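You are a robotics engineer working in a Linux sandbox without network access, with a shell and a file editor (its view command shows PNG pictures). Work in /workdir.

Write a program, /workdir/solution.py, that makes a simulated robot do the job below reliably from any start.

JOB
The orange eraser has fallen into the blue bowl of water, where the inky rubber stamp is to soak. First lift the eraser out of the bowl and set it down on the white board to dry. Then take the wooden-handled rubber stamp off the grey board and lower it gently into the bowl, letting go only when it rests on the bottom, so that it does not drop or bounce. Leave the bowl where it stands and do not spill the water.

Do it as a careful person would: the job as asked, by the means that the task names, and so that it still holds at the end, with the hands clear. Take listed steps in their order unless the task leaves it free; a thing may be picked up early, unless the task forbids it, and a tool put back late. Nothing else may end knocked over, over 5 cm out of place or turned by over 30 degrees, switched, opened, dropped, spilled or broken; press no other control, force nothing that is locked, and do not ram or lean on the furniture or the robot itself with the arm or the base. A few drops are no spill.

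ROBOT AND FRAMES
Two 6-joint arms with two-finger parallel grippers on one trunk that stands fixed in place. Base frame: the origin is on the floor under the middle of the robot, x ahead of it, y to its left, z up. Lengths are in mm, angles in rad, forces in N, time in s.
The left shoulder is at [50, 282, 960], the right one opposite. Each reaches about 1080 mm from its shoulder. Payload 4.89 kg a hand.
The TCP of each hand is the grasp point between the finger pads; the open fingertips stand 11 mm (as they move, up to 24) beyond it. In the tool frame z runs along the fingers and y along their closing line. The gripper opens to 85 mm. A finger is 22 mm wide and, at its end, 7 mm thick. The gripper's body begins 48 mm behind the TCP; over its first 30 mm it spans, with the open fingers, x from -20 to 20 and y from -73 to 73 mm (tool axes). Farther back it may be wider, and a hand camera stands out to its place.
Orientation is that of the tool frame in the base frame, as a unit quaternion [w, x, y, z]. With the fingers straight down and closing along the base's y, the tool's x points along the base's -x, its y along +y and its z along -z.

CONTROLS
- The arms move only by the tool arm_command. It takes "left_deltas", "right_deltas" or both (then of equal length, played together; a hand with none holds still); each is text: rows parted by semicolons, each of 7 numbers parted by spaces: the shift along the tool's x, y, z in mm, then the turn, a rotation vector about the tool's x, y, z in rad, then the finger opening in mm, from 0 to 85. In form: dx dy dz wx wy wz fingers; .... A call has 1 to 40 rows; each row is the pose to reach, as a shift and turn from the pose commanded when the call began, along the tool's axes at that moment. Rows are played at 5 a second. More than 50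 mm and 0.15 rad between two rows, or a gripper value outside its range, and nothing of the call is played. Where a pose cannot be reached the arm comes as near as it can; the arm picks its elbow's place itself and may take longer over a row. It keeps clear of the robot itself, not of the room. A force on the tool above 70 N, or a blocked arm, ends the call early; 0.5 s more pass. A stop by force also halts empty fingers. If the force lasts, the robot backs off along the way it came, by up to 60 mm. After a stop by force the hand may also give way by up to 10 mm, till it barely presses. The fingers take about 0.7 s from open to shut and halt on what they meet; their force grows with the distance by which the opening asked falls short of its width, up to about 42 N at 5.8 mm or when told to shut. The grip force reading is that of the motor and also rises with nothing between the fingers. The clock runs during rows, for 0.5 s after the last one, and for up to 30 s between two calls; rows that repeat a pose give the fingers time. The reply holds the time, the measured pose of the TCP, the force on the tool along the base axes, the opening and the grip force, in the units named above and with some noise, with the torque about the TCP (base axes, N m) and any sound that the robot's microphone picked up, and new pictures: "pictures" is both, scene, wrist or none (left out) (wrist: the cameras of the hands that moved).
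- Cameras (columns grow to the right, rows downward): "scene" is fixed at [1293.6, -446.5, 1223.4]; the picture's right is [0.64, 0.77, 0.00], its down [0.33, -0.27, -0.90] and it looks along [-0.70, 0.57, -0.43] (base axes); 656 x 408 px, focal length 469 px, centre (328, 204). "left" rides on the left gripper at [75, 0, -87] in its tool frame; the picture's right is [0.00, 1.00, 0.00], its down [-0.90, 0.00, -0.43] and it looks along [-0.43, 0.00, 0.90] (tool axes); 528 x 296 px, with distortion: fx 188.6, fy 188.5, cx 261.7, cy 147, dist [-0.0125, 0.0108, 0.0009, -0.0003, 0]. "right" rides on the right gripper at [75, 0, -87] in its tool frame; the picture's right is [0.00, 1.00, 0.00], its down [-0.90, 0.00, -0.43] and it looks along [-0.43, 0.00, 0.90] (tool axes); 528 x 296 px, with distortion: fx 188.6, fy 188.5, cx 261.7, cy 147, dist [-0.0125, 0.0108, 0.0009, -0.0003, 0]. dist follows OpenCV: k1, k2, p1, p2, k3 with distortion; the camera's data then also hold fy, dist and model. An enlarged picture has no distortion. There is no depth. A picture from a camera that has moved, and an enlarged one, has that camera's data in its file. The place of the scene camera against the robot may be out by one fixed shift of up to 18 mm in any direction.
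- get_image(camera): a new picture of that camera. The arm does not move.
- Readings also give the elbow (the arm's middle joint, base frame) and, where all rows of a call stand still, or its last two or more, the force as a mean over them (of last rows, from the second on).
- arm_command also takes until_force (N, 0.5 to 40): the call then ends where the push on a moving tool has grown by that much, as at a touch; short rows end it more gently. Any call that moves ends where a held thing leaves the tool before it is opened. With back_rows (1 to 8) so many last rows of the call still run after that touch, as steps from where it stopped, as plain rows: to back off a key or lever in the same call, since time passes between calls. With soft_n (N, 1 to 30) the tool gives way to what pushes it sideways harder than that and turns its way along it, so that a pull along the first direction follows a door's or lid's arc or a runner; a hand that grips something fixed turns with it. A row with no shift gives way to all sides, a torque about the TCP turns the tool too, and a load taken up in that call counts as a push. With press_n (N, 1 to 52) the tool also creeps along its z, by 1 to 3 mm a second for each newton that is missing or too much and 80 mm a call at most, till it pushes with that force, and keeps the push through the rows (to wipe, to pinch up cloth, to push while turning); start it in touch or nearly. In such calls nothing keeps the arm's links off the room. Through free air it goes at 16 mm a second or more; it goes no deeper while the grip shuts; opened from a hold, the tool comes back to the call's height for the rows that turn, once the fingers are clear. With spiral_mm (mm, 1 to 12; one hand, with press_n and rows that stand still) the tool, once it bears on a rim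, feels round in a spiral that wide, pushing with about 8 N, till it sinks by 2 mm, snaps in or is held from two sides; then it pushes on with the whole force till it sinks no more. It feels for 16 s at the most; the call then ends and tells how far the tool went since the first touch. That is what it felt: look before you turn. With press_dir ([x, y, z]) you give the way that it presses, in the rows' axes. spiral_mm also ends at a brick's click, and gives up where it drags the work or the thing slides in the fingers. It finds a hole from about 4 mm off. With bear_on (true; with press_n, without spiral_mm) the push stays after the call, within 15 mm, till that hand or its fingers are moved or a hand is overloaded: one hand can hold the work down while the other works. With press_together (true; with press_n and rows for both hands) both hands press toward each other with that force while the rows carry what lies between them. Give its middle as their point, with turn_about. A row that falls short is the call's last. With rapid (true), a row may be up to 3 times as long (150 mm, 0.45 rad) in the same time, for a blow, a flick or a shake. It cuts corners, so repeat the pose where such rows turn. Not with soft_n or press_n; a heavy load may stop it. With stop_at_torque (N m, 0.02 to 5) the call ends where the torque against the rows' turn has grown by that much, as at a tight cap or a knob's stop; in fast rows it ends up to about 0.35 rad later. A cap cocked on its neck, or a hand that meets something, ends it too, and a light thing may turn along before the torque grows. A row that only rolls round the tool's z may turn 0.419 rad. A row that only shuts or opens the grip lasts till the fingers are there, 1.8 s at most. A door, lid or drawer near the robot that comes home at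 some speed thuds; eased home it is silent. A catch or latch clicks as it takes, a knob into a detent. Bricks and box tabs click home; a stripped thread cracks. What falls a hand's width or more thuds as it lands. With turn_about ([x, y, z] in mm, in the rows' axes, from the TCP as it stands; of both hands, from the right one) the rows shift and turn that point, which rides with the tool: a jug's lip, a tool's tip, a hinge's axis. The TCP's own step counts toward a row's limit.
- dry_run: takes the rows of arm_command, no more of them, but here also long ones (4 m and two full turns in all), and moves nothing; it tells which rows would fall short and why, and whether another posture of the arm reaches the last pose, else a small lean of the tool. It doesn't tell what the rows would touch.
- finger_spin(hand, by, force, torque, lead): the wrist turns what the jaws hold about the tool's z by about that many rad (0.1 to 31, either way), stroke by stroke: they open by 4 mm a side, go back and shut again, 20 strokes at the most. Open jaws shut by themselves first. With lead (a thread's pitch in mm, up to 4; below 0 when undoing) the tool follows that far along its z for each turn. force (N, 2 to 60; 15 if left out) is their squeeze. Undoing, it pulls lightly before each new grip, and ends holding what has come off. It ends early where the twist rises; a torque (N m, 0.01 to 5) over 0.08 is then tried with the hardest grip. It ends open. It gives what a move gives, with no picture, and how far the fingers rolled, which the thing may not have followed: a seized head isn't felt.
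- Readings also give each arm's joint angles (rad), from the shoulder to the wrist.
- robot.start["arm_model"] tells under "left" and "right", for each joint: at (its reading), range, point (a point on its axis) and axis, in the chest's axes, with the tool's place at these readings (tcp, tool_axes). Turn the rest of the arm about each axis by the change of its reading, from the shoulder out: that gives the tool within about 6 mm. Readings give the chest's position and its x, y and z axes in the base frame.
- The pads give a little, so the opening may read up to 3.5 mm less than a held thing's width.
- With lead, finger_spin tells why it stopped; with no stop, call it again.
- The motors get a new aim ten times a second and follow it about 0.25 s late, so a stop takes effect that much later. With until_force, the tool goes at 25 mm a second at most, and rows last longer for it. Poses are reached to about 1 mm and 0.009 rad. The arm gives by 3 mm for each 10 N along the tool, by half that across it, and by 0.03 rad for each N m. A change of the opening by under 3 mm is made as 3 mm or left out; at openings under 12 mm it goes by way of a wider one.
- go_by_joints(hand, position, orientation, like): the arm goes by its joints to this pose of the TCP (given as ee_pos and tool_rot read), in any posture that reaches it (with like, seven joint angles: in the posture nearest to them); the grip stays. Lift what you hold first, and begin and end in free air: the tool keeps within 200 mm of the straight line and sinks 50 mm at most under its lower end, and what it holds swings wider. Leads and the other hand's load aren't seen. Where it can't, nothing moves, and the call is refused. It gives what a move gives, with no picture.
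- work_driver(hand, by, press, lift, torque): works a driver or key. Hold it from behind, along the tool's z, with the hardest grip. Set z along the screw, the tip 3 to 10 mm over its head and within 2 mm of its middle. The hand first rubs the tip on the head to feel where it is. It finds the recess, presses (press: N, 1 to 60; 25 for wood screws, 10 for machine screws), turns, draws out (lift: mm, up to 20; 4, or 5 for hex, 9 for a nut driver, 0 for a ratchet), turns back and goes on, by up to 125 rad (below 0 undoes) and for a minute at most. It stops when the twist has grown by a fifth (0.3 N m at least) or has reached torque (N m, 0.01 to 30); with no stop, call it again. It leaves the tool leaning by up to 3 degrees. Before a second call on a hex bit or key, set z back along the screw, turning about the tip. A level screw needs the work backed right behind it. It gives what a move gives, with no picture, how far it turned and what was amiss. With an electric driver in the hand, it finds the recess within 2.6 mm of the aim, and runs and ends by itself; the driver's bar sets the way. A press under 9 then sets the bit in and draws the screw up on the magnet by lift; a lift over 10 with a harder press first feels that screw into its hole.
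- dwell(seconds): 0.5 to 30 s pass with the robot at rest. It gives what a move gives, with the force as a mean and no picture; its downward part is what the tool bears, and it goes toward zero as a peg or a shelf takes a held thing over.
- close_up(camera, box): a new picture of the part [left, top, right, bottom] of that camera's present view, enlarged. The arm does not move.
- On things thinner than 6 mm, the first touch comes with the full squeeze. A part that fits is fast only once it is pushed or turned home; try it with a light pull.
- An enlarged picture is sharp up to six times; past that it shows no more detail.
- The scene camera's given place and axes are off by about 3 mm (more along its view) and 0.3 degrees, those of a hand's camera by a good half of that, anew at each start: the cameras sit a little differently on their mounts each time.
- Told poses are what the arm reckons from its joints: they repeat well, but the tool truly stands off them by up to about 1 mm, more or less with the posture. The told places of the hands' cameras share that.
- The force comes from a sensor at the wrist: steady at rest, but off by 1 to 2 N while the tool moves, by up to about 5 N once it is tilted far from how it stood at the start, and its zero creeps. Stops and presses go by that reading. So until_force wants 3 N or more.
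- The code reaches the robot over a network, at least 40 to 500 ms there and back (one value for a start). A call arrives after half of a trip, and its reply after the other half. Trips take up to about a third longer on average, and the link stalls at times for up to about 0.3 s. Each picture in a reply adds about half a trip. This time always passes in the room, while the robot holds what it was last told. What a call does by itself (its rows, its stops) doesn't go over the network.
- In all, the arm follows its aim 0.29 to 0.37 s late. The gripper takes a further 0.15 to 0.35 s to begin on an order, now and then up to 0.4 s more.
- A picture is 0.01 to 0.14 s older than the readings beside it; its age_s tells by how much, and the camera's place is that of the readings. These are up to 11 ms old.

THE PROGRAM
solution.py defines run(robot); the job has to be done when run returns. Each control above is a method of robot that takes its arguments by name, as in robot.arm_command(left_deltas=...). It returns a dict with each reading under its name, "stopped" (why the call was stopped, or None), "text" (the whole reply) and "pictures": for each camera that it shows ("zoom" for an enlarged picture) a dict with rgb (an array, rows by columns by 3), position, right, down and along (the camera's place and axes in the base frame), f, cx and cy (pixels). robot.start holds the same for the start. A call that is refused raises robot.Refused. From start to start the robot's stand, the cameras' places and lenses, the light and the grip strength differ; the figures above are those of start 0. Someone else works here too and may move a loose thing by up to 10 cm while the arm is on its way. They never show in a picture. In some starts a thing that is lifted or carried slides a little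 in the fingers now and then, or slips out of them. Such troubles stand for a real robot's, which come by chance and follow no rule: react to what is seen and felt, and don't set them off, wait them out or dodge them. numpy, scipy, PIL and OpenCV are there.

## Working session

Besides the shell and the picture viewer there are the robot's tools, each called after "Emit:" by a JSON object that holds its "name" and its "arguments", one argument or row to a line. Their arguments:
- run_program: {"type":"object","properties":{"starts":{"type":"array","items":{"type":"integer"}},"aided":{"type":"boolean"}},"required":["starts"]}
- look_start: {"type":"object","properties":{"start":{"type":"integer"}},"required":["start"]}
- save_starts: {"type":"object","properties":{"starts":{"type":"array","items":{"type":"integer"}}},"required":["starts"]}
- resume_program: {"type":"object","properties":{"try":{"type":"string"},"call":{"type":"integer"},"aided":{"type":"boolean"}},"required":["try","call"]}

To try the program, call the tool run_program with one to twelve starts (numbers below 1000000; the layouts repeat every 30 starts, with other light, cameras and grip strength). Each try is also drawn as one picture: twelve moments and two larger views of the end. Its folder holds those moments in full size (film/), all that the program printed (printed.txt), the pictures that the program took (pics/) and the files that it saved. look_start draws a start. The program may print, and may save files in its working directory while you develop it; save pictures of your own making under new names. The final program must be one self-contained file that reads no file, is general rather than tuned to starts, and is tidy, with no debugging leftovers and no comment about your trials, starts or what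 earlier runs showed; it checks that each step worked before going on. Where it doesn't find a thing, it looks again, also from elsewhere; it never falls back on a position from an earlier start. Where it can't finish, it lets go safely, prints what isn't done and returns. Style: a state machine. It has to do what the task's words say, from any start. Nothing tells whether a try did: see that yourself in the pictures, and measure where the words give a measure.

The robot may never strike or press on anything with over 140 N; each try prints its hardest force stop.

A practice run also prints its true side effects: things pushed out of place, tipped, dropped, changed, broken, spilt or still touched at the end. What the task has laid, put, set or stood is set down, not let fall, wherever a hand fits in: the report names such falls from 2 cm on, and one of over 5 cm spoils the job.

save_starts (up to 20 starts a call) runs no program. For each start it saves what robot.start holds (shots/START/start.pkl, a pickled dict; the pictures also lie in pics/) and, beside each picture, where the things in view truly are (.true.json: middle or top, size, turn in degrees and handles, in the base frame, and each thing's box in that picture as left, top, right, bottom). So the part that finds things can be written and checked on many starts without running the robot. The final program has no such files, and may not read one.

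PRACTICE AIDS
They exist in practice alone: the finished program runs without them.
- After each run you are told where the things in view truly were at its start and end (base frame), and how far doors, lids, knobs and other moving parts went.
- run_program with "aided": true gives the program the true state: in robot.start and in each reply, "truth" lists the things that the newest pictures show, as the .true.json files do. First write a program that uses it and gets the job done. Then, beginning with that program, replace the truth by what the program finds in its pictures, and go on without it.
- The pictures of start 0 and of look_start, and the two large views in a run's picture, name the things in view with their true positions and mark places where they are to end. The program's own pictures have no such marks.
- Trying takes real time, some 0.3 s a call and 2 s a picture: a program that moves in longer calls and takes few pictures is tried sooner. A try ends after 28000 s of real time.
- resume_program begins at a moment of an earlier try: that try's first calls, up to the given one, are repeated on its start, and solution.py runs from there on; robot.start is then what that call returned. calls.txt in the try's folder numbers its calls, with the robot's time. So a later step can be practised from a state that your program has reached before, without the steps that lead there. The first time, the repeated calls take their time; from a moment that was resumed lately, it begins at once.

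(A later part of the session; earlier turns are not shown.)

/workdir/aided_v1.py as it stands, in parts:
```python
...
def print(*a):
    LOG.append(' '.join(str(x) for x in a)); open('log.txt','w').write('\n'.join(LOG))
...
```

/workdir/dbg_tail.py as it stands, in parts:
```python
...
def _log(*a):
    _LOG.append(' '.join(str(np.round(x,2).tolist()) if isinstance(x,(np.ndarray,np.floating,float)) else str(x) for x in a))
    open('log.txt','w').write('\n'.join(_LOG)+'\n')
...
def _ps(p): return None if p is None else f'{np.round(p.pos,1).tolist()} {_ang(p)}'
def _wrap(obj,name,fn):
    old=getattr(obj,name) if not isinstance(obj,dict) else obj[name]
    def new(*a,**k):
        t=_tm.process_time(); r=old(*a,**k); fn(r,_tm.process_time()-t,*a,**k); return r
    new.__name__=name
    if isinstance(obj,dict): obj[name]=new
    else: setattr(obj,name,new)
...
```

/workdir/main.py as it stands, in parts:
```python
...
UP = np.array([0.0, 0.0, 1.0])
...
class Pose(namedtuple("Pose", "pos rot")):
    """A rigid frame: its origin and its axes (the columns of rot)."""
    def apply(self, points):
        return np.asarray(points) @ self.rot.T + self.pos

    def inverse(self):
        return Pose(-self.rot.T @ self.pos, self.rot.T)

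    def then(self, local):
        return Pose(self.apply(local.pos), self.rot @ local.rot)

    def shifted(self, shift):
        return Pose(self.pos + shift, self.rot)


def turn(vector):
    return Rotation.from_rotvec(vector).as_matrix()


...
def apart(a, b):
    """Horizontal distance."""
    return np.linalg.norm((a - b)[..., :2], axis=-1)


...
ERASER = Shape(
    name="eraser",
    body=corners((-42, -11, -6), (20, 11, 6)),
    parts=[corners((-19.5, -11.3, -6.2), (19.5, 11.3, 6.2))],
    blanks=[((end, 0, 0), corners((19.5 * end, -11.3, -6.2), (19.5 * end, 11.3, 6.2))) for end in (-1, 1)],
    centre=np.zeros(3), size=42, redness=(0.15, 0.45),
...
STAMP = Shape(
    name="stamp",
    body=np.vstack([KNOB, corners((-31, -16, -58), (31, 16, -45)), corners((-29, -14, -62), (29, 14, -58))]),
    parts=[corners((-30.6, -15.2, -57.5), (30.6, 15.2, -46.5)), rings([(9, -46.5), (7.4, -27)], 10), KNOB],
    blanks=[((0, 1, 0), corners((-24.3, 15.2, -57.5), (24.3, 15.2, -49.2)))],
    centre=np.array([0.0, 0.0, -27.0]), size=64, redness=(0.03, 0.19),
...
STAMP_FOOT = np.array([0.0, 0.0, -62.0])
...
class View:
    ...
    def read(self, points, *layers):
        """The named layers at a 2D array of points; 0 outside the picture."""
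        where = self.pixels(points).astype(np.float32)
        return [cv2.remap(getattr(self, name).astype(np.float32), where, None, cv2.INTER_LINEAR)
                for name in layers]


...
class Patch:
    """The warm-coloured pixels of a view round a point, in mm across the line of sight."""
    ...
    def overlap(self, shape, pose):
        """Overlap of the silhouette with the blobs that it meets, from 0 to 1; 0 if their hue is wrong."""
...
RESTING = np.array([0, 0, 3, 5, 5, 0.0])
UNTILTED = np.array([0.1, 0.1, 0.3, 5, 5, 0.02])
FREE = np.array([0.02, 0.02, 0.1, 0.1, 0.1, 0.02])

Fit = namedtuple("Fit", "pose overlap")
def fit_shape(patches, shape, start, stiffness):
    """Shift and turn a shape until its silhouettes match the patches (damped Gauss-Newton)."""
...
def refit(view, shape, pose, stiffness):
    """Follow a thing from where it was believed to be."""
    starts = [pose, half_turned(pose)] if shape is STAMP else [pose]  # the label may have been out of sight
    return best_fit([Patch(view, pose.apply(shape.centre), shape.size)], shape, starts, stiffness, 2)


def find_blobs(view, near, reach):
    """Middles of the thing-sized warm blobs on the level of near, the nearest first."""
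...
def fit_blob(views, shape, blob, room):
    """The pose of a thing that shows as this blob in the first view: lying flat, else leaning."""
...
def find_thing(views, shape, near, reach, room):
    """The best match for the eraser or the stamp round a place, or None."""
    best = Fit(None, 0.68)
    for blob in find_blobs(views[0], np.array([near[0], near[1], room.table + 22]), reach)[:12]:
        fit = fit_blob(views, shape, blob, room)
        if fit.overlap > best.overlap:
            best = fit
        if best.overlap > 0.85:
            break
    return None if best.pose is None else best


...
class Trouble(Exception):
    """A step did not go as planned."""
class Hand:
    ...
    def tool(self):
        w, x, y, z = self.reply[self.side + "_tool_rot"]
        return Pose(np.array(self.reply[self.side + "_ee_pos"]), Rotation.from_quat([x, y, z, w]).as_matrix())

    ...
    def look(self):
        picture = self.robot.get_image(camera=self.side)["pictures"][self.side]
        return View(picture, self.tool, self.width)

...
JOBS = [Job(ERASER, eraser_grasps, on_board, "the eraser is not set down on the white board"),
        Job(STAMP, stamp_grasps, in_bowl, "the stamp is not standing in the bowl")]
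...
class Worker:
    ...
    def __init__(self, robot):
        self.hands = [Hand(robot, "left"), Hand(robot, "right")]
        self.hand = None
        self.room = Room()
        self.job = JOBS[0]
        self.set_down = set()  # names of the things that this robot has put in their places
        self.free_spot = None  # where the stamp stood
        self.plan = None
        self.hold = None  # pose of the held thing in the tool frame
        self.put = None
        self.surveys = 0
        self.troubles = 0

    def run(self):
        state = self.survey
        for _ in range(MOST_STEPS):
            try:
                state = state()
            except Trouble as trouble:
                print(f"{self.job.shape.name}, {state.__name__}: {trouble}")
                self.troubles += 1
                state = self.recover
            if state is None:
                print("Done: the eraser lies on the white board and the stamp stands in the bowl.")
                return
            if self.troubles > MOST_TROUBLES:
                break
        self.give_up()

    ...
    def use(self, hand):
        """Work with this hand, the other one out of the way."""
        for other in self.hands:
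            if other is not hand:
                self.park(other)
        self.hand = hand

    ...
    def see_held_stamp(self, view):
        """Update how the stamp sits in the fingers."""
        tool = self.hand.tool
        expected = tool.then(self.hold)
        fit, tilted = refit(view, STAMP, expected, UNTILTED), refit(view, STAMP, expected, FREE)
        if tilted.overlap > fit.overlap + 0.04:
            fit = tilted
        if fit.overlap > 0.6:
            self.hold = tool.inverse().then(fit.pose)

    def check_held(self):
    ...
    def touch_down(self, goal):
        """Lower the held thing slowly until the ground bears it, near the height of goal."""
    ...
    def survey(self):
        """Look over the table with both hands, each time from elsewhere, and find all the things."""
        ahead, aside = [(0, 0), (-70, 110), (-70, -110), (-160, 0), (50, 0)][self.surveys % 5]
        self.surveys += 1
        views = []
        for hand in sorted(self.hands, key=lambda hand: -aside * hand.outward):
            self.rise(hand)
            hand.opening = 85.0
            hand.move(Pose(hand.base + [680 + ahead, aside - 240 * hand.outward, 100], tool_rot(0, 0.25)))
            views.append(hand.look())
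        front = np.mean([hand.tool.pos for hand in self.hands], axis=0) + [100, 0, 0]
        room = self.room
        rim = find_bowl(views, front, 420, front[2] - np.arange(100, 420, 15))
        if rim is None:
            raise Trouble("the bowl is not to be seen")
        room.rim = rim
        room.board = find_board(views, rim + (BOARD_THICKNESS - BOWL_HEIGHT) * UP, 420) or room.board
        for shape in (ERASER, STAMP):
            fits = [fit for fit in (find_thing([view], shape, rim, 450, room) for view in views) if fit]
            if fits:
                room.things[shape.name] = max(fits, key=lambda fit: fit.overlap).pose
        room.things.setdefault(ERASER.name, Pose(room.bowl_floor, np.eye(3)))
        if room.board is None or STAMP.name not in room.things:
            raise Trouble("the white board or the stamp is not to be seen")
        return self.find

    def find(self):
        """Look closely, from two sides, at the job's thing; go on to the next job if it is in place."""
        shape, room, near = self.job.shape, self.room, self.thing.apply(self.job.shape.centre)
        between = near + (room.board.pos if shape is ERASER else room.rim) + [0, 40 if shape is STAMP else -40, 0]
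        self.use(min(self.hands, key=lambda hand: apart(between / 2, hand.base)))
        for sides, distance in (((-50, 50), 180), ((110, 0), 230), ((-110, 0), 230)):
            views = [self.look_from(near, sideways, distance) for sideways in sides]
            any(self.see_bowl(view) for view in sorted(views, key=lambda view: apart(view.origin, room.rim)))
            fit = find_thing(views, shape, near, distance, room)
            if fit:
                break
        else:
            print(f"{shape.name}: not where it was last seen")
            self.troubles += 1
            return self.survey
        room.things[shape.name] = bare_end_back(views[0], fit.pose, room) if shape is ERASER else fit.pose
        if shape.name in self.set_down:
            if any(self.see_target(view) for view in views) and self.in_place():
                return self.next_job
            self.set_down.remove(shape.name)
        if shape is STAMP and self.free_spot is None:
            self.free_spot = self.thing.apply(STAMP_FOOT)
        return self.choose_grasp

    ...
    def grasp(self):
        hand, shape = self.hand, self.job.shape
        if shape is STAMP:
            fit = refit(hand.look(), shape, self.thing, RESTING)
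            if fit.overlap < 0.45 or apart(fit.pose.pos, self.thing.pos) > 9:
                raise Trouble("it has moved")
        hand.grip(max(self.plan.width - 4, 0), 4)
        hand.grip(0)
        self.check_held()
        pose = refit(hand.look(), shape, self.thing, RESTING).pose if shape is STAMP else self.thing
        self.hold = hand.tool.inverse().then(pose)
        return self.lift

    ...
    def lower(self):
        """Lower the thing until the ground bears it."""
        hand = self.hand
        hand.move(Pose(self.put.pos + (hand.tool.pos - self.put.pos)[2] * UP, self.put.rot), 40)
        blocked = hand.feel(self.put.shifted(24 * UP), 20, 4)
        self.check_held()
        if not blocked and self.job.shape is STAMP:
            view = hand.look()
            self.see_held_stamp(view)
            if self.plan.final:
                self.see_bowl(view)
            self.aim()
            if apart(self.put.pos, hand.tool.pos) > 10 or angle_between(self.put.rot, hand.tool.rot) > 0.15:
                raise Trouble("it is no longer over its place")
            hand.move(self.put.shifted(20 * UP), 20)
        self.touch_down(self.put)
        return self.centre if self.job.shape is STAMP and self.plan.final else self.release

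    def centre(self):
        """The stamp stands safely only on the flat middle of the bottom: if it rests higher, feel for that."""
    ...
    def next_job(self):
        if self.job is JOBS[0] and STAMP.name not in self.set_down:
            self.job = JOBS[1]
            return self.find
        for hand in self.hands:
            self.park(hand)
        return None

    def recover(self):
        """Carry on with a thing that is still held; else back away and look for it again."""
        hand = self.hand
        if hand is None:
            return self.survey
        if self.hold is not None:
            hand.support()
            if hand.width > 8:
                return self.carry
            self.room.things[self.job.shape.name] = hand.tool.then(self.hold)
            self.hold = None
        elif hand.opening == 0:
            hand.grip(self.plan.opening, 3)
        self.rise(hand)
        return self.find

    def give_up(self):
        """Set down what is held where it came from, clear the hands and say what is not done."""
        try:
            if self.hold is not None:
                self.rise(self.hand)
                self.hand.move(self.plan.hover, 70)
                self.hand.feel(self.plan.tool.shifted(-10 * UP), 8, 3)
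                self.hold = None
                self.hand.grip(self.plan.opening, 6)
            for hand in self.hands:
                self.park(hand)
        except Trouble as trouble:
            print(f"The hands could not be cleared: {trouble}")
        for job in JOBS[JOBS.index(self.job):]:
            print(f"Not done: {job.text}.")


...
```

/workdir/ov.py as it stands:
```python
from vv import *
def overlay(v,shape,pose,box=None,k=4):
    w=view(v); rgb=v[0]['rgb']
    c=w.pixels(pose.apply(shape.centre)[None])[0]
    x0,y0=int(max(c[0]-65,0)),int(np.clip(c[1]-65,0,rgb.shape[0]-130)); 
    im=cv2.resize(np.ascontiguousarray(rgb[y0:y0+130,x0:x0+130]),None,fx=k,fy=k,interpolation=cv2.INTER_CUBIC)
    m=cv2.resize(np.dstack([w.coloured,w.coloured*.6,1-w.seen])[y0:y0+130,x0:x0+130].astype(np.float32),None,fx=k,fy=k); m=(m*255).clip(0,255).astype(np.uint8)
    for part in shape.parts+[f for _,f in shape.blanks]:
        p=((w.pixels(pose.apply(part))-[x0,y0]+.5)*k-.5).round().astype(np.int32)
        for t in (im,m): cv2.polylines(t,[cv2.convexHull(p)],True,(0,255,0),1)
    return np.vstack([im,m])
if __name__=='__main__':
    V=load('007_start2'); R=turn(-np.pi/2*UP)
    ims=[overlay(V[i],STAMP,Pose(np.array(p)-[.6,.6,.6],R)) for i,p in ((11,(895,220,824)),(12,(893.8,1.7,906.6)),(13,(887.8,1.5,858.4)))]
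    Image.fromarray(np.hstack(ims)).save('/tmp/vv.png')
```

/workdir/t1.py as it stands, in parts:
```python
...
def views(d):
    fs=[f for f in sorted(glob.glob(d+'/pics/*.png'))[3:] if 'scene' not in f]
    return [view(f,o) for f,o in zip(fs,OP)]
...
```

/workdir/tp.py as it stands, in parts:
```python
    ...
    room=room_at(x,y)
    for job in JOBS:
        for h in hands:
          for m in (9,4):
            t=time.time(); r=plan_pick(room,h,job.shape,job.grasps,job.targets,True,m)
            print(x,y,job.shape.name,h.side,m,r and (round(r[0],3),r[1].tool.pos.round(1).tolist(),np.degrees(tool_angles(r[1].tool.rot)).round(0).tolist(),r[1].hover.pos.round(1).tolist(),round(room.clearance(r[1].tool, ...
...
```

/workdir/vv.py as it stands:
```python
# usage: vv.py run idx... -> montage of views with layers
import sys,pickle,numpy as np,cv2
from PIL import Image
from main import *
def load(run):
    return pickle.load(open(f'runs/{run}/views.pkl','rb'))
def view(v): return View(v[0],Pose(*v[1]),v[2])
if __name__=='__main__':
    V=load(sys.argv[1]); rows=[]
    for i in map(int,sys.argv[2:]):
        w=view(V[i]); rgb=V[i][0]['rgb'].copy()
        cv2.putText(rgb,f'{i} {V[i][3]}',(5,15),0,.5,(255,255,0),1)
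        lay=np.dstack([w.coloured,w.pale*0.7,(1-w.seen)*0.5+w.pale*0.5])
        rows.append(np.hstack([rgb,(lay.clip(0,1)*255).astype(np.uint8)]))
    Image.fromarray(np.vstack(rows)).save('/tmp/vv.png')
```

```bash
cd /workdir && cat > lg.sh <<'E'
#!/bin/bash
# stamp part of log, condensed
for r in "$@"; do echo "== $r"; sed -n '/STATE find stamp/,$p' runs/$r/log.txt | grep -v '^   view' | sed -e 's/stopped in row.*/STOP/' -e 's/ {}  \[\]//' -e "s/{'until_force': .}//" | grep -v '^   cmd.*w [58][35]' | cut -c1-150; done
E
chmod +x lg.sh; ./lg.sh 011_start9 011_start10 011_start12
```

```text
== 011_start9
STATE find stamp
   cmd 81.2 right 14 [549.7, -349.2, 1098.8] [0.0, 0.0, -0.0] F [-0.4, -0.1, 0.1] w 38.2
   bowl [847.8, -47.59, 825.71] 0.0
     blob stamp [846.7, 170.9, 821.7] [89.9, 0.0, 0.2] 0.95 red 0.11 0.2
   thing stamp [846.7, 170.9, 821.7] [89.9, 0.0, 0.2] 0.95 0.2
STATE choose_grasp stamp
   plan left (np.float64(0.021), [846.8, 170.9, 820.3], [-10.0, 6.0, -0.0], 31, True) 0.2
   plan right (np.float64(0.246), [847.1, 171.1, 820.4], [30.0, 20.0, 0.0], 31, True) 0.1
STATE approach stamp
   refit stamp 5.0 [846.3, 171.2, 821.8] [90.4, 0.0, 0.3] 0.95 from [846.7, 170.9, 821.7] [89.9, 0.0, 0.2]
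STATE grasp stamp
   refit stamp 5.0 [846.1, 170.9, 821.7] [90.7, -0.0, 0.2] 0.92 from [846.3, 171.2, 821.8] [90.4, 0.0, 0.3]
   cmd 101.4 left 4 [847.1, 170.6, 819.6] [-10.0, 6.0, 0.0] F [-0.2, -0.1, 0.5] w 30.8
   cmd 103.0 left 1 [847.1, 170.6, 819.6] [-10.0, 6.0, 0.0] F [0.0, 0.0, 0.4] w 30.8
      TRUE rubber stamp ([845.0, 169.0, 801.0], -90.0, 0)
   refit stamp 5.0 [846.0, 169.9, 821.7] [89.4, -0.0, 0.2] 0.93 from [846.3, 171.2, 821.8] [90.4, 0.0, 0.3]
STATE lift stamp
   cmd 107.1 left 13 [847.0, 170.8, 903.9] [-10.0, 6.0, 0.0] F [-0.2, -0.6, -0.8] w 30.8
STATE carry stamp
   cmd 111.5 left 17 [848.4, -46.5, 903.3] [-10.0, 6.0, 0.0] F [0.0, 0.1, -0.8] w 30.8
      TRUE rubber stamp ([846.0, -48.0, 884.0], -90.0, 0)
   refit stamp 5.0 [848.4, -46.6, 904.8] [90.7, 0.0, 0.2] 0.87 from [847.3, -47.2, 905.4] [89.4, -0.0, 0.2]
   refit stamp 0.1 [849.5, -44.3, 905.8] [88.6, 3.1, 2.3] 0.87 from [847.3, -47.2, 905.4] [89.4, -0.0, 0.2]
   bowl [847.2, -48.66, 825.72] 0.0
STATE lower stamp
   cmd 113.4 left 2 [847.2, -48.5, 903.0] [-10.0, 6.0, 0.0] F [0.1, 0.1, -0.5] w 30.8
   cmd 117.2 left 14 [847.1, -48.9, 850.4] [-10.0, 6.0, -0.0] F [0.0, -0.6, -0.2] w 30.8   []
      TRUE rubber stamp ([844.0, -51.0, 831.0], -90.0, 0)
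   refit stamp 5.0 [847.6, -49.8, 850.2] [89.6, 0.3, -0.4] 0.94 from [847.1, -49.0, 851.9] [90.8, 0.3, -0.4]
   refit stamp 0.1 [845.4, -50.8, 851.4] [90.8, -1.3, -2.7] 0.96 from [847.1, -49.0, 851.9] [90.8, 0.3, -0.4]
   bowl [847.37, -48.76, 825.75] 0.0
   cmd 119.2 left 2 [846.9, -47.5, 848.6] [-10.0, 6.0, 0.0] F [-0.3, -0.7, -0.4] w 30.8
   support -0.4 [-0.19, -0.56, -0.35] 30.8
   cmd 126.6 left 35 [846.8, -48.6, 826.0] [-10.0, 6.0, 0.0] F [0.6, -1.1, 0.5] w 30.8  STOP
   cmd 128.0 left 2 [846.8, -48.6, 826.0] [-10.0, 6.0, 0.0] F [0.4, -1.2, 2.4] w 30.8
   support 2.6 [0.57, -1.01, 2.63] 30.8
STATE centre stamp
STATE release stamp
STATE find stamp
   cmd 144.5 right 19 [842.9, 1.2, 954.4] [16.0, 5.0, 0.0] F [-0.4, -0.4, 0.2] w 38.2
      TRUE rubber stamp ([844.0, -50.0, 807.0], -90.0, 0)
   cmd 147.0 right 5 [869.7, -94.3, 955.1] [16.0, 6.0, 0.0] F [-0.5, -0.1, 0.5] w 38.2
   bowl [844.34, -50.28, 828.01] 0.0
     blob stamp [844.8, -49.9, 830.0] [89.7, -0.0, -0.1] 0.87 red 0.08 0.7
   thing stamp [844.8, -49.9, 830.0] [89.7, -0.0, -0.1] 0.87 0.7
   bowl [844.34, -50.29, 828.0] 0.0
STATE next_job stamp
   cmd 152.6 right 17 [550.3, -349.0, 1101.2] [-0.0, -0.0, -0.0] F [-0.3, 0.0, 0.5] w 38.2
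== 011_start10
STATE find stamp
   cmd 77.3 right 15 [550.5, -350.1, 1099.2] [0.0, 0.0, -0.0] F [-0.1, 0.0, 0.3] w 38.4
   bowl [841.71, 53.69, 829.56] 0.0
     blob stamp [841.8, 272.3, 825.5] [-90.4, -0.0, 0.0] 0.96 red 0.11 0.2
   thing stamp [841.8, 272.3, 825.5] [-90.4, -0.0, 0.0] 0.96 0.2
STATE choose_grasp stamp
   plan left (np.float64(0.0), [841.8, 272.3, 824.1], [0.0, 0.0, 0.0], 31, True) 0.1
   plan right (np.float64(1.099), [842.6, 272.8, 824.5], [30.0, 43.0, 0.0], 31, True) 0.2
STATE approach stamp
   refit stamp 5.0 [842.3, 272.3, 825.5] [-90.1, -0.0, 0.0] 0.97 from [841.8, 272.3, 825.5] [-90.4, -0.0, 0.0]
STATE grasp stamp
   refit stamp 5.0 [841.3, 271.9, 825.4] [89.9, 0.0, -0.0] 0.93 from [842.3, 272.3, 825.5] [-90.1, -0.0, 0.0]
   cmd 94.3 left 4 [841.7, 272.5, 823.7] [0.0, -0.0, 0.0] F [-0.1, 0.6, -0.4] w 31.2
   cmd 95.7 left 1 [841.7, 272.5, 823.8] [0.0, -0.0, 0.0] F [-0.3, 0.8, 0.0] w 31.2
      TRUE rubber stamp ([845.0, 272.0, 801.0], -90.0, 0)
   refit stamp 5.0 [841.1, 272.9, 825.4] [88.5, -0.0, -0.1] 0.94 from [842.3, 272.3, 825.5] [-90.1, -0.0, 0.0]
STATE lift stamp
   cmd 99.3 left 13 [841.4, 272.3, 907.6] [0.0, -0.0, 0.0] F [-0.7, 0.2, -1.4] w 31.2
STATE carry stamp
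   cmd 103.5 left 17 [842.5, 52.7, 907.1] [0.0, -0.0, 0.0] F [-0.8, -0.1, -2.1] w 31.2
      TRUE rubber stamp ([846.0, 52.0, 884.0], -90.0, 0)
   refit stamp 5.0 [843.8, 55.9, 917.6] [-88.9, -0.1, -0.2] 0.79 from [841.9, 53.1, 908.7] [88.5, -0.0, 0.0]
   refit stamp 0.1 [855.5, 57.8, 911.8] [-92.0, -5.1, -12.6] 0.81 from [841.9, 53.1, 908.7] [88.5, -0.0, 0.0]
   bowl [841.91, 52.35, 829.47] 0.0
STATE lower stamp
   cmd 104.9 left 2 [841.2, 49.3, 906.9] [0.0, -0.0, 0.0] F [0.5, 0.3, -1.0] w 31.2
   cmd 109.0 left 16 [841.3, 49.6, 845.7] [-0.0, 0.0, 0.0] F [0.0, 0.2, -1.0] w 31.2   []
      TRUE rubber stamp ([845.0, 49.0, 823.0], -90.0, 0)
   refit stamp 5.0 [840.9, 51.3, 848.8] [90.5, -0.1, -0.3] 0.9 from [842.5, 52.7, 856.2] [-88.9, 0.1, 0.2]
   refit stamp 0.1 [840.7, 55.1, 848.1] [-91.6, -4.2, 5.0] 0.91 from [842.5, 52.7, 856.2] [-88.9, 0.1, 0.2]
   bowl [842.2, 52.17, 829.41] 0.0
   cmd 110.4 left 2 [841.7, 50.2, 847.5] [0.0, -0.0, 0.0] F [0.5, -0.6, -0.9] w 31.2
   support -1.1 [0.38, -0.65, -1.03] 31.2
   cmd 116.5 left 34 [842.8, 50.4, 830.1] [0.0, -0.0, 0.0] F [0.1, 0.1, -0.3] w 31.2  STOP
   cmd 117.7 left 2 [842.8, 50.4, 830.1] [0.0, -0.0, 0.0] F [-0.1, 0.4, 2.4] w 31.2
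   support 2.6 [-0.04, 0.33, 2.27] 31.2
STATE centre stamp
   cmd 120.2 left 3 [842.6, 50.6, 832.9] [0.0, -0.0, 0.0] F [-0.2, 0.4, -1.0] w 31.2
   cmd 121.5 left 2 [839.5, 50.3, 835.3] [-0.0, 0.0, 0.0] F [0.4, -0.1, -0.5] w 31.2
   support -0.7 [0.23, 0.01, -0.59] 31.2
   cmd 124.9 left 20 [839.8, 50.3, 830.6] [0.0, -0.0, 0.0] F [0.2, 0.3, 0.5] w 31.2  STOP
   cmd 126.2 left 2 [839.8, 50.3, 830.5] [0.0, -0.0, 0.0] F [0.2, 0.4, 2.6] w 31.2
   support 2.4 [0.39, 0.59, 2.42] 31.2
   cmd 128.8 left 3 [839.6, 50.6, 833.6] [0.0, -0.0, 0.0] F [0.0, 0.7, 0.0] w 31.2
   cmd 130.2 left 3 [845.7, 50.2, 835.4] [0.0, -0.0, 0.0] F [0.1, -0.5, -0.9] w 31.2
   support -1.1 [0.11, -0.47, -0.77] 31.2
   cmd 133.4 left 20 [845.8, 50.7, 831.4] [0.0, -0.0, 0.0] F [0.2, -1.1, 1.0] w 31.2  STOP
   cmd 134.6 left 2 [845.7, 50.7, 831.3] [0.0, -0.0, 0.0] F [-0.5, -0.9, 2.1] w 31.2
   support 3.0 [-0.35, -0.93, 2.74] 31.2
   cmd 137.2 left 3 [846.8, 50.2, 834.0] [0.0, -0.0, 0.0] F [0.2, -0.6, -0.9] w 31.2
   cmd 138.6 left 3 [842.5, 52.2, 835.1] [0.0, -0.0, 0.0] F [0.6, 0.3, 0.1] w 31.2
   support -0.2 [0.52, 0.3, -0.22] 31.2
   cmd 142.1 left 20 [842.2, 51.9, 830.9] [0.0, 0.0, 0.0] F [-0.5, 0.4, 0.4] w 31.2  STOP
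   cmd 143.2 left 2 [842.5, 52.5, 831.3] [0.0, 0.0, 0.0] F [-2.0, -0.2, 2.8] w 31.2
   support 2.5 [-1.77, -0.4, 2.61] 31.2
   cmd 145.8 left 3 [842.3, 52.6, 833.2] [-0.0, 0.0, 0.0] F [0.6, 0.3, -1.1] w 31.2
   cmd 147.3 left 3 [842.5, 48.4, 835.7] [-0.0, 0.0, 0.0] F [0.7, -0.1, -0.7] w 31.2
   support -0.9 [0.71, 0.03, -0.82] 31.2
   cmd 150.5 left 20 [842.9, 48.7, 831.7] [0.0, -0.0, 0.0] F [0.4, 1.3, -0.4] w 31.2  STOP
   cmd 151.7 left 2 [842.8, 48.8, 831.6] [0.0, -0.0, 0.0] F [0.3, 1.8, 1.0] w 31.2
   support 1.4 [0.19, 1.61, 1.43] 31.2
   cmd 154.3 left 3 [842.7, 48.8, 834.4] [0.0, -0.0, 0.0] F [0.5, 0.3, -1.3] w 31.2
   cmd 155.5 left 2 [842.7, 50.0, 835.5] [-0.0, -0.0, -0.0] F [0.3, -0.1, -1.0] w 31.2
   support -0.7 [0.48, 0.35, -1.02] 31.2
   cmd 158.9 left 20 [842.8, 50.0, 830.6] [-0.0, 0.0, 0.0] F [0.2, 0.9, -0.1] w 31.2  STOP
   cmd 160.1 left 2 [842.7, 50.1, 830.5] [0.0, 0.0, 0.0] F [0.0, 0.9, 1.7] w 31.2
   support 1.4 [-0.16, 1.19, 1.64] 31.2
STATE release stamp
   cmd 163.7 left 6 [842.6, 50.1, 829.9] [-0.0, 0.0, 0.0] F [0.0, 0.3, -0.4] w 52.8
   cmd 165.9 left 7 [843.0, 50.6, 877.0] [-0.0, 0.0, 0.0] F [0.5, 0.1, -0.8] w 52.8
STATE find stamp
   cmd 167.9 left 6 [865.5, 97.0, 958.8] [-16.0, 6.0, 0.0] F [0.6, -0.6, -0.8] w 52.8
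      TRUE rubber stamp ([846.0, 50.0, 807.0], -90.0, 0)
   cmd 169.9 left 5 [837.8, 0.8, 958.0] [-16.0, 6.0, 0.0] F [0.1, -0.7, -0.8] w 52.8
   bowl [842.17, 53.63, 829.47] 0.0
     blob stamp [844.7, 53.4, 831.9] [89.8, 0.1, -0.0] 0.91 red 0.09 0.2
   thing stamp [844.7, 53.4, 831.9] [89.8, 0.1, -0.0] 0.91 0.2
   bowl [842.35, 54.14, 829.36] 0.0
STATE next_job stamp
   cmd 174.7 left 18 [550.7, 350.3, 1101.3] [-0.0, -0.0, -0.0] F [0.7, 0.0, -1.1] w 52.8
== 011_start12
STATE find stamp
   cmd 77.5 right 16 [549.8, -350.7, 1099.7] [0.0, 0.0, -0.0] F [1.1, 0.3, -0.1] w 38.0
   bowl [894.64, 0.72, 829.59] 0.0
     blob stamp [894.1, 219.7, 825.6] [89.8, 0.1, 0.2] 0.95 red 0.1 0.2
   thing stamp [894.1, 219.7, 825.6] [89.8, 0.1, 0.2] 0.95 0.2
STATE choose_grasp stamp
   plan left (np.float64(0.082), [894.3, 219.7, 824.2], [-10.0, 11.0, 0.0], 31, True) 0.4
   plan right (np.float64(1.253), [894.8, 220.4, 824.6], [40.0, 46.0, 0.0], 31, True) 0.2
STATE approach stamp
   refit stamp 5.0 [894.2, 220.4, 825.6] [90.8, 0.0, 0.3] 0.96 from [894.1, 219.7, 825.6] [89.8, 0.1, 0.2]
STATE grasp stamp
   refit stamp 5.0 [893.5, 220.3, 825.4] [90.5, 0.0, 0.2] 0.91 from [894.2, 220.4, 825.6] [90.8, 0.0, 0.3]
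   cmd 95.5 left 4 [894.5, 219.5, 824.5] [-10.0, 11.0, -1.0] F [-0.3, -0.7, 0.1] w 30.8
   cmd 97.0 left 1 [894.5, 219.5, 824.6] [-10.0, 11.0, -1.0] F [-0.4, -0.7, 0.2] w 30.8
   refit stamp 5.0 [893.6, 220.7, 825.4] [89.9, 0.1, 0.2] 0.92 from [894.2, 220.4, 825.6] [90.8, 0.0, 0.3]
STATE lift stamp
   cmd 100.6 left 13 [894.4, 219.4, 907.5] [-10.0, 11.0, -0.0] F [-0.6, -1.0, -0.4] w 30.8
STATE carry stamp
   cmd 104.8 left 17 [895.0, -0.5, 906.9] [-10.0, 12.0, -0.0] F [-0.7, -0.3, -0.2] w 30.8
      TRUE rubber stamp ([896.0, 1.0, 883.0], -90.0, 0)
   refit stamp 5.0 [896.4, 0.2, 905.3] [89.5, -0.2, -0.2] 0.91 from [894.1, 0.7, 907.7] [89.9, -0.2, -0.2]
   refit stamp 0.1 [897.0, -0.2, 904.5] [89.7, -0.7, -0.2] 0.91 from [894.1, 0.7, 907.7] [89.9, -0.2, -0.2]
   bowl [894.06, 0.03, 829.24] 0.0
STATE lower stamp
   cmd 106.2 left 2 [892.5, -0.7, 907.6] [-10.0, 12.0, -0.0] F [-0.3, -0.7, -0.6] w 30.8
   cmd 109.6 left 13 [892.6, -0.6, 856.8] [-10.0, 12.0, -1.0] F [-0.2, -0.6, 0.0] w 30.8   []
      TRUE rubber stamp ([894.0, 0.0, 833.0], -90.0, 0)
   refit stamp 5.0 [894.9, -0.6, 854.0] [89.2, 0.4, -0.0] 0.96 from [894.0, 0.1, 855.1] [89.4, 0.4, -0.0]
   refit stamp 0.1 [895.0, -1.2, 853.7] [89.8, -0.5, -0.3] 0.96 from [894.0, 0.1, 855.1] [89.4, 0.4, -0.0]
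   bowl [894.2, -0.03, 828.99] 0.0
   cmd 111.0 left 2 [892.1, -0.1, 853.5] [-10.0, 11.0, -1.0] F [-0.5, -0.6, -0.3] w 30.8
   support -0.1 [-0.48, -0.39, -0.28] 30.8
   cmd 118.0 left 34 [891.9, -0.5, 831.4] [-10.0, 12.0, -0.0] F [0.2, -1.8, 1.1] w 30.8  STOP
   cmd 119.1 left 2 [891.9, -0.5, 831.3] [-10.0, 12.0, -0.0] F [0.4, -1.9, 2.7] w 30.8
   support 2.9 [0.77, -2.15, 3.0] 30.8
STATE centre stamp
STATE release stamp
STATE find stamp
      TRUE rubber stamp ([894.0, 0.0, 807.0], -90.0, 0)
   bowl [894.61, 0.64, 829.49] 0.0
     blob stamp [895.1, -0.3, 831.4] [90.5, 0.2, -0.2] 0.86 red 0.09 0.7
   thing stamp [895.1, -0.3, 831.4] [90.5, 0.2, -0.2] 0.86 0.7
   bowl [894.61, 0.63, 829.47] 0.0
STATE next_job stamp
```

```bash
cd /workdir && python3 - <<'E'
from ov import *
ims=[]
for run in ('011_start9','011_start10','011_start12'):
    V=load(run); idx=[i for i,v in enumerate(V) if v[3] in('grasp','carry','lower') and v[2]>28 and v[2]<33]
    row=[]
    for i in idx:
        w=view(V[i]); rgb=V[i][0]['rgb'][60:296,150:380]
        lay=(np.dstack([w.coloured,w.coloured*.6,1-w.seen]).clip(0,1)*255).astype(np.uint8)[60:296,150:380]
        row+= [rgb,lay]
    ims.append(np.hstack(row[:6]))
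Image.fromarray(np.vstack(ims)).save('/tmp/vv.png')
E
```

```text
(no output)
```

View /tmp/vv.png

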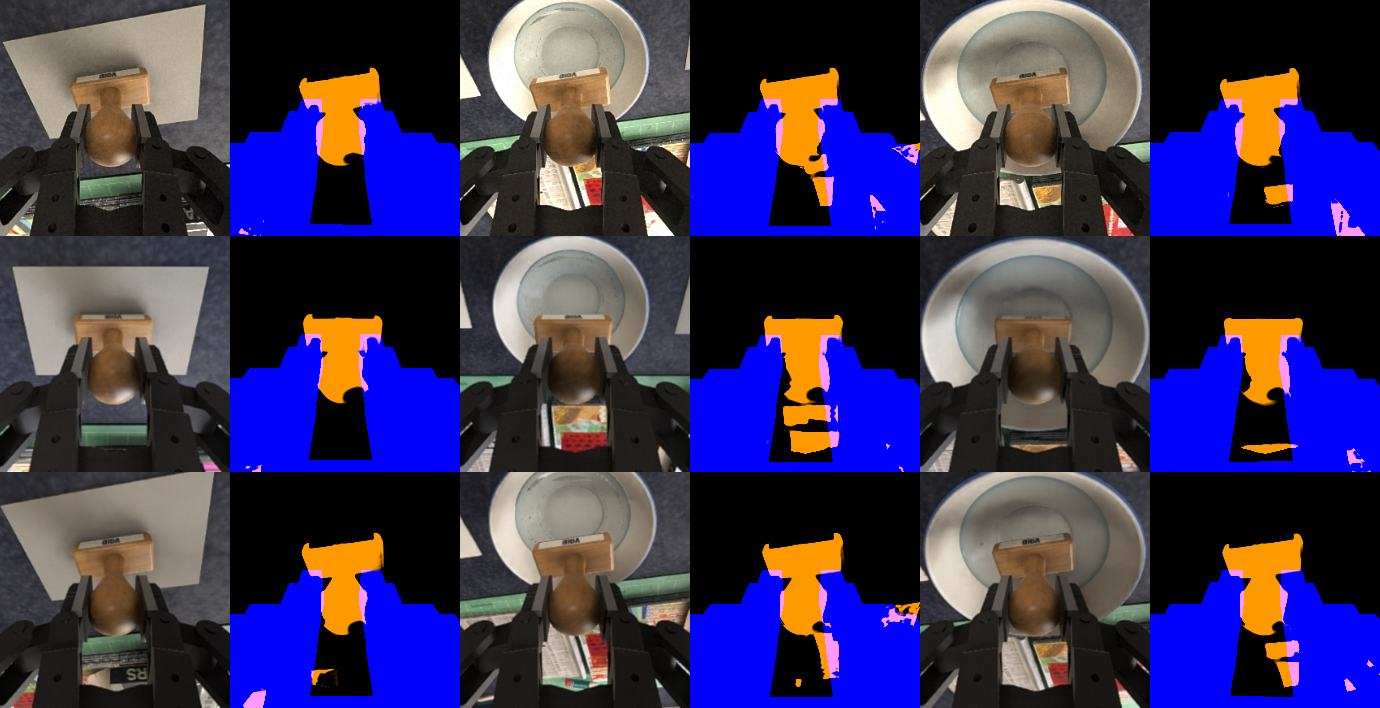

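```bash
cd /workdir && cat > th.py <<'E'
from vv import *
import main
np.set_printoptions(suppress=True,precision=1)
def ang(p): return np.degrees(Rotation.from_matrix(p.rot).as_euler('ZYX'))
PIV=np.array([3,3,3,.05,.05,.02]); SLI=np.array([3,3,.05,.05,.05,.02])
for run in sys.argv[1:]:
    V=load(run); idx=[i for i,v in enumerate(V) if v[3] in('grasp','carry','lower') and 28<v[2]<33]
    v=V[idx[0]]; tool=Pose(*v[1]); 
    pose=refit(view(v),STAMP,Pose(tool.pos+[0,0,1.5],turn(np.pi/2*UP)),RESTING).pose; hold=tool.inverse().then(pose)
    print(run)
    for i in idx:
        v=V[i]; w=view(v); e=Pose(*v[1]).then(hold)
        for fake in (0,8):
          e2=e.shifted(fake*UP)
          P=[Patch(w,e2.apply([0,0,-55]),42)]
          for st in (PIV,SLI):
            f=fit_shape(P,STAMP,e2,st)
            print('  ',v[3],fake,'knob',f.pose.pos-e.pos,'foot',f.pose.apply(STAMP_FOOT)-e.apply(STAMP_FOOT),'ang',ang(f.pose)-ang(e),round(f.overlap,2))
E
python3 th.py 011_start9 011_start10 011_start12
```

```text
011_start9
   grasp 0 knob [ 0.  0. -0.] foot [ 0.9  0.5 -0. ] ang [ 1.1 -0.4 -0.8] 0.99
   grasp 0 knob [ 0.   0.  -0.9] foot [ 1.6  0.4 -0.9] ang [ 0.9 -0.4 -1.4] 0.99
   grasp 8 knob [-0.1 -0.   7.8] foot [-4.9  1.1  8. ] ang [ 2.  -1.1  4.4] 0.91
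   grasp 8 knob [ 0. -0. -1.] foot [ 1.5  0.5 -1. ] ang [ 1.1 -0.4 -1.3] 0.99
   carry 0 knob [-0.  0. -0.] foot [ 1.   0.4 -0. ] ang [ 0.9 -0.4 -0.9] 0.98
   carry 0 knob [ 0.   0.  -3.3] foot [ 3.2  0.  -3.2] ang [ 0.4 -0.  -2.9] 0.99
   carry 8 knob [-0.1  0.   7.8] foot [-4.9  0.9  8. ] ang [ 1.6 -0.9  4.4] 0.9
   carry 8 knob [ 0.   0.  -3.3] foot [ 3.2  0.1 -3.2] ang [ 0.5 -0.  -3. ] 0.96
   lower 0 knob [-0.  0. -0.] foot [ 1.   0.4 -0. ] ang [ 0.7 -0.3 -0.9] 0.97
   lower 0 knob [ 0.   0.  -2.8] foot [ 2.9  0.  -2.7] ang [ 0.3 -0.  -2.7] 0.99
   lower 8 knob [-0.1  0.   7.8] foot [-5.   0.9  8. ] ang [ 1.5 -0.8  4.6] 0.91
   lower 8 knob [ 0.  -0.  -2.9] foot [ 2.9  0.1 -2.8] ang [ 0.5 -0.1 -2.7] 0.97
011_start10
   grasp 0 knob [ 0.  0. -0.] foot [0.6 1.2 0. ] ang [ 1.6 -1.1 -0.5] 0.99
   grasp 0 knob [ 0.   0.  -0.5] foot [ 0.9  1.2 -0.5] ang [ 1.6 -1.1 -0.8] 0.99
   grasp 8 knob [-0.1 -0.   7.9] foot [-3.9  1.   8. ] ang [ 1.2 -0.9  3.5] 0.94
   grasp 8 knob [-0.   0.  -1.1] foot [ 1.4  1.1 -1. ] ang [ 1.7 -1.1 -1.3] 0.97
   carry 0 knob [-0.  0. -0.] foot [1.4 1.6 0. ] ang [ 2.9 -1.4 -1.4] 0.95
   carry 0 knob [ 0.   0.  -1.5] foot [ 2.3  1.5 -1.5] ang [ 2.7 -1.4 -2.2] 0.96
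   carry 8 knob [-0.  -0.   7.9] foot [-3.3  1.1  8. ] ang [ 2.7 -1.   3. ] 0.9
   carry 8 knob [-0.   0.1 -8.2] foot [ 5.8  1.6 -7.9] ang [ 2.6 -1.3 -5.4] 0.94
   lower 0 knob [-0. -0. -0.] foot [1.7 1.3 0. ] ang [ 2.6 -1.2 -1.6] 0.9
   lower 0 knob [-0.   0.  -2.3] foot [ 3.1  1.3 -2.1] ang [ 2.5 -1.2 -2.9] 0.9
   lower 8 knob [-0.1 -0.   7.9] foot [-3.2  0.8  8. ] ang [ 2.2 -0.7  2.9] 0.89
   lower 8 knob [-0.   0.1 -7.7] foot [ 5.8  1.5 -7.4] ang [ 2.4 -1.2 -5.5] 0.93
011_start12
   grasp 0 knob [ 0.   0.  -0.1] foot [ 1.  0. -0.] ang [ 0.6 -0.  -0.9] 0.95
   grasp 0 knob [ 0.   0.  -1.8] foot [ 2.5 -0.2 -1.8] ang [ 0.3  0.2 -2.3] 0.97
   grasp 8 knob [-0.1 -0.   7.8] foot [-6.4 -0.   8.1] ang [0.5 0.1 5.8] 0.91
   grasp 8 knob [ 0.   0.  -2.1] foot [ 2.8 -0.2 -2. ] ang [ 0.3  0.2 -2.6] 0.96
   carry 0 knob [ 0.   0.  -0.1] foot [ 1.3 -0.1 -0.1] ang [ 0.7  0.1 -1.2] 0.95
   carry 0 knob [ 0.1  0.  -2.9] foot [ 3.7 -0.4 -2.7] ang [ 0.6  0.4 -3.4] 0.97
   carry 8 knob [-0.1 -0.   7.8] foot [-6.  -0.3  8.1] ang [0.3 0.4 5.5] 0.9
   carry 8 knob [ 0.   0.  -3.3] foot [ 4.2 -0.4 -3.1] ang [ 0.4  0.4 -3.9] 0.96
   lower 0 knob [-0.   0.  -0.1] foot [ 1.6 -0.6 -0.1] ang [ 0.1  0.6 -1.5] 0.94
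   lower 0 knob [ 0.   0.  -3.5] foot [ 4.5 -1.1 -3.3] ang [-0.   0.9 -4.1] 0.95
   lower 8 knob [-0.  -0.   7.8] foot [-6.1 -0.8  8.1] ang [0.1 0.9 5.6] 0.89
   lower 8 knob [ 0.   0.  -4.1] foot [ 4.9 -1.1 -3.9] ang [-0.1  0.9 -4.5] 0.97
```

```bash
cd /workdir && sed -i 's/P=\[Patch(w,e2.apply(\[0,0,-55\]),42)\]/P=[Patch(w,e2.apply(STAMP.centre),64)]/; s/for st in (PIV,SLI)/for st in (SLI,)/' th.py && python3 th.py 011_start9 011_start10 011_start12 007_start2 2>&1 | head -40
```

```text
011_start9
   grasp 0 knob [-0.  -0.1 -1.4] foot [ 1.8  0.3 -1.4] ang [ 1.1 -0.3 -1.7] 0.97
   grasp 8 knob [-0.  -0.1 -1.3] foot [ 1.7  0.3 -1.3] ang [ 0.7 -0.3 -1.6] 0.96
   carry 0 knob [0.  0.  0.2] foot [0.9 0.4 0.2] ang [ 0.9 -0.3 -0.8] 0.86
   carry 8 knob [0.  0.  0.1] foot [0.8 0.5 0.1] ang [ 1.  -0.4 -0.7] 0.87
   lower 0 knob [ 0.  -0.  -0.8] foot [ 1.4  0.2 -0.8] ang [ 0.9 -0.2 -1.3] 0.97
   lower 8 knob [-0.  -0.  -0.9] foot [ 1.5  0.2 -0.9] ang [ 0.4 -0.2 -1.4] 0.95
011_start10
   grasp 0 knob [-0.  -0.1 -2.2] foot [ 2.   1.2 -2.2] ang [ 1.9 -1.2 -1.9] 0.93
   grasp 8 knob [ 0.  -0.1 -2.1] foot [ 1.6  0.9 -2. ] ang [ 1.2 -1.  -1.4] 0.95
   carry 0 knob [ 0.  -0.  -2.3] foot [ 2.5  1.6 -2.2] ang [ 3.  -1.5 -2.4] 0.76
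   carry 8 knob [ 0.   0.  12.2] foot [-6.3  0.5 12.6] ang [ 2.3 -0.5  5.9] 0.77
   lower 0 knob [-0.  -0.  -1.6] foot [ 2.3  1.3 -1.5] ang [ 2.5 -1.2 -2.2] 0.89
   lower 8 knob [-0.  -0.  -1.5] foot [ 2.7  1.3 -1.4] ang [ 2.6 -1.2 -2.5] 0.91
011_start12
   grasp 0 knob [ 0.  -0.  -2.9] foot [ 3.4 -0.4 -2.8] ang [ 0.3  0.3 -3.1] 0.94
   grasp 8 knob [ 0.  -0.  -2.7] foot [ 3.3 -0.3 -2.6] ang [ 0.1  0.2 -3.1] 0.92
   carry 0 knob [ 0.   0.  -1.7] foot [ 2.7 -0.2 -1.6] ang [ 0.5  0.2 -2.5] 0.91
   carry 8 knob [ 0.  -0.  -1.6] foot [ 2.7 -0.4 -1.5] ang [ 0.2  0.3 -2.5] 0.89
   lower 0 knob [ 0. -0. -2.] foot [ 3.2 -0.9 -1.9] ang [ 0.1  0.8 -2.9] 0.95
   lower 8 knob [ 0.  -0.  -2.1] foot [ 3.3 -1.  -2. ] ang [-0.2  0.8 -3. ] 0.95
007_start2
   carry 0 knob [ 0.  -0.  -2.2] foot [ 2.5 -0.5 -2.1] ang [-0.4  0.4 -2.3] 0.9
   carry 8 knob [ 0.  -0.  -2.1] foot [ 2.5 -0.6 -2. ] ang [-0.4  0.5 -2.3] 0.9
   lower 0 knob [ 0.  -0.1 -2.3] foot [ 3.1 -1.  -2.2] ang [-1.3  0.8 -2.9] 0.94
   lower 8 knob [ 0.  -0.1 -2.1] foot [ 2.9 -0.9 -2. ] ang [-1.1  0.7 -2.7] 0.96
```

```bash
cd /workdir && python3 - <<'E'
s=open('main.py').read()
def rep(a,b):
    global s
    assert s.count(a)==1,(s.count(a),a)
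    s=s.replace(a,b)
rep("UNTILTED = np.array([0.1, 0.1, 0.3, 5, 5, 0.02])\n","SLIDING = np.array([3, 3, 0.05, 0.05, 0.05, 0.02])\n")
rep('''        tool = self.hand.tool
        expected = tool.then(self.hold)
        fit, tilted = refit(view, STAMP, expected, UNTILTED), refit(view, STAMP, expected, FREE)
        if tilted.overlap > fit.overlap + 0.04:
            fit = tilted
        if fit.overlap > 0.6:
            self.hold = tool.inverse().then(fit.pose)
''','''        tool = self.hand.tool
        expected = tool.then(self.hold).then(self.misread)
        patch = Patch(view, expected.apply(STAMP.centre), STAMP.size)
        fit = fit_shape([patch], STAMP, expected, SLIDING)
        if fit.overlap > max(patch.overlap(STAMP, expected) + 0.03, 0.6):
            print("stamp: it has slid in the fingers")
            self.hold = tool.inverse().then(fit.pose).then(self.misread.inverse())
''')
rep('''        pose = refit(hand.look(), shape, self.thing, RESTING).pose if shape is STAMP else self.thing
''','''        pose = self.thing
        if shape is STAMP:
            view = hand.look()
            pose = refit(view, shape, pose, RESTING).pose
            patch = Patch(view, pose.apply(shape.centre), shape.size)
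            self.misread = pose.inverse().then(fit_shape([patch], shape, pose, SLIDING).pose)
''')
rep('''        self.put = None
''','''        self.misread = None  # what a fit makes of the held stamp, in the stamp's own frame
        self.put = None
''')
rep('''        self.touch_down(self.put)
        return self.centre''','''        self.touch_down(self.put)
        if hand.tool.pos[2] > self.put.pos[2] + 22:
            raise Trouble("it rests on something too high")
        return self.centre''')
rep('''    best = Fit(None, 0.68)
    for blob in find_blobs(views[0], np.array([near[0], near[1], room.table + 22]), reach)[:12]:
        fit = fit_blob(views, shape, blob, room)
        if fit.overlap > best.overlap:
            best = fit
        if best.overlap > 0.85:
            break
    return None if best.pose is None else best
''','''    best, least = None, 0.62
    for blob in find_blobs(views[0], np.array([near[0], near[1], room.table + 22]), reach)[:12]:
        fit = fit_blob(views, shape, blob, room)
        score = fit.overlap - apart(blob, near) / 2000
        if score > least:
            best, least = Fit(fit.pose, score), score
        if fit.overlap > 0.9:
            break
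    return best
''')
rep('''            fits = [fit for fit in (find_thing([view], shape, rim, 450, room) for view in views) if fit]
''','''            fits = [fit for fit in (find_thing([view], shape, rim, 400, room) for view in views) if fit]
''')
rep('''        between = near + (room.board.pos if shape is ERASER else room.rim) + [0, 40 if shape is STAMP else -40, 0]
        self.use(min(self.hands, key=lambda hand: apart(between / 2, hand.base)))
''','''        between = (near + (room.board.pos if shape is ERASER else room.rim)) / 2
        self.use(min(self.hands, key=lambda hand: apart(between, hand.base) - 50 * (hand is self.hand)))
''')
rep('''                return self.next_job
            self.set_down.remove(shape.name)
''','''                return self.next_job
            print(f"{shape.name}: not in its place")
            self.set_down.remove(shape.name)
''')
rep('''        if self.job is JOBS[0] and STAMP.name not in self.set_down:
            self.job = JOBS[1]
            return self.find
''','''        """After the eraser comes the stamp; after the stamp, a last look at the eraser."""
        self.done.add(self.job.shape.name)
        if self.job is JOBS[1] or STAMP.name not in self.done:
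            self.job = JOBS[1 - JOBS.index(self.job)]
            self.done.discard(self.job.shape.name)
            return self.find
''')
rep('''        self.free_spot = None''','''        self.done = set()  # names of those that it has since seen there
        self.free_spot = None''')
rep('''        for job in JOBS[JOBS.index(self.job):]:
            print(f"Not done: {job.text}.")
''','''        for job in JOBS:
            if job.shape.name not in self.done:
                print(f"Not done: {job.text}.")
''')
rep('''                self.troubles += 1
                state = self.recover
''','''                self.troubles += 1
                state = self.survey if state in (self.survey, self.find) else self.recover
''')
rep('''            print(f"{shape.name}: not where it was last seen")
            self.troubles += 1
            return self.survey
''','''            raise Trouble("it is not where it was last seen")
''')
rep('''        if hand is None:
            return self.survey
''','')
open('main.py','w').write(s)
E
cat >> dbg_tail.py <<'E'
_wrap(Worker,'see_held_stamp',lambda r,t,w,v:_log('   held',_ps(w.hand.tool.then(w.hold)),'in tool',w.hold.pos.round(1)))
E
cat main.py dbg_tail.py > solution.py
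```

```text
(no output)
```

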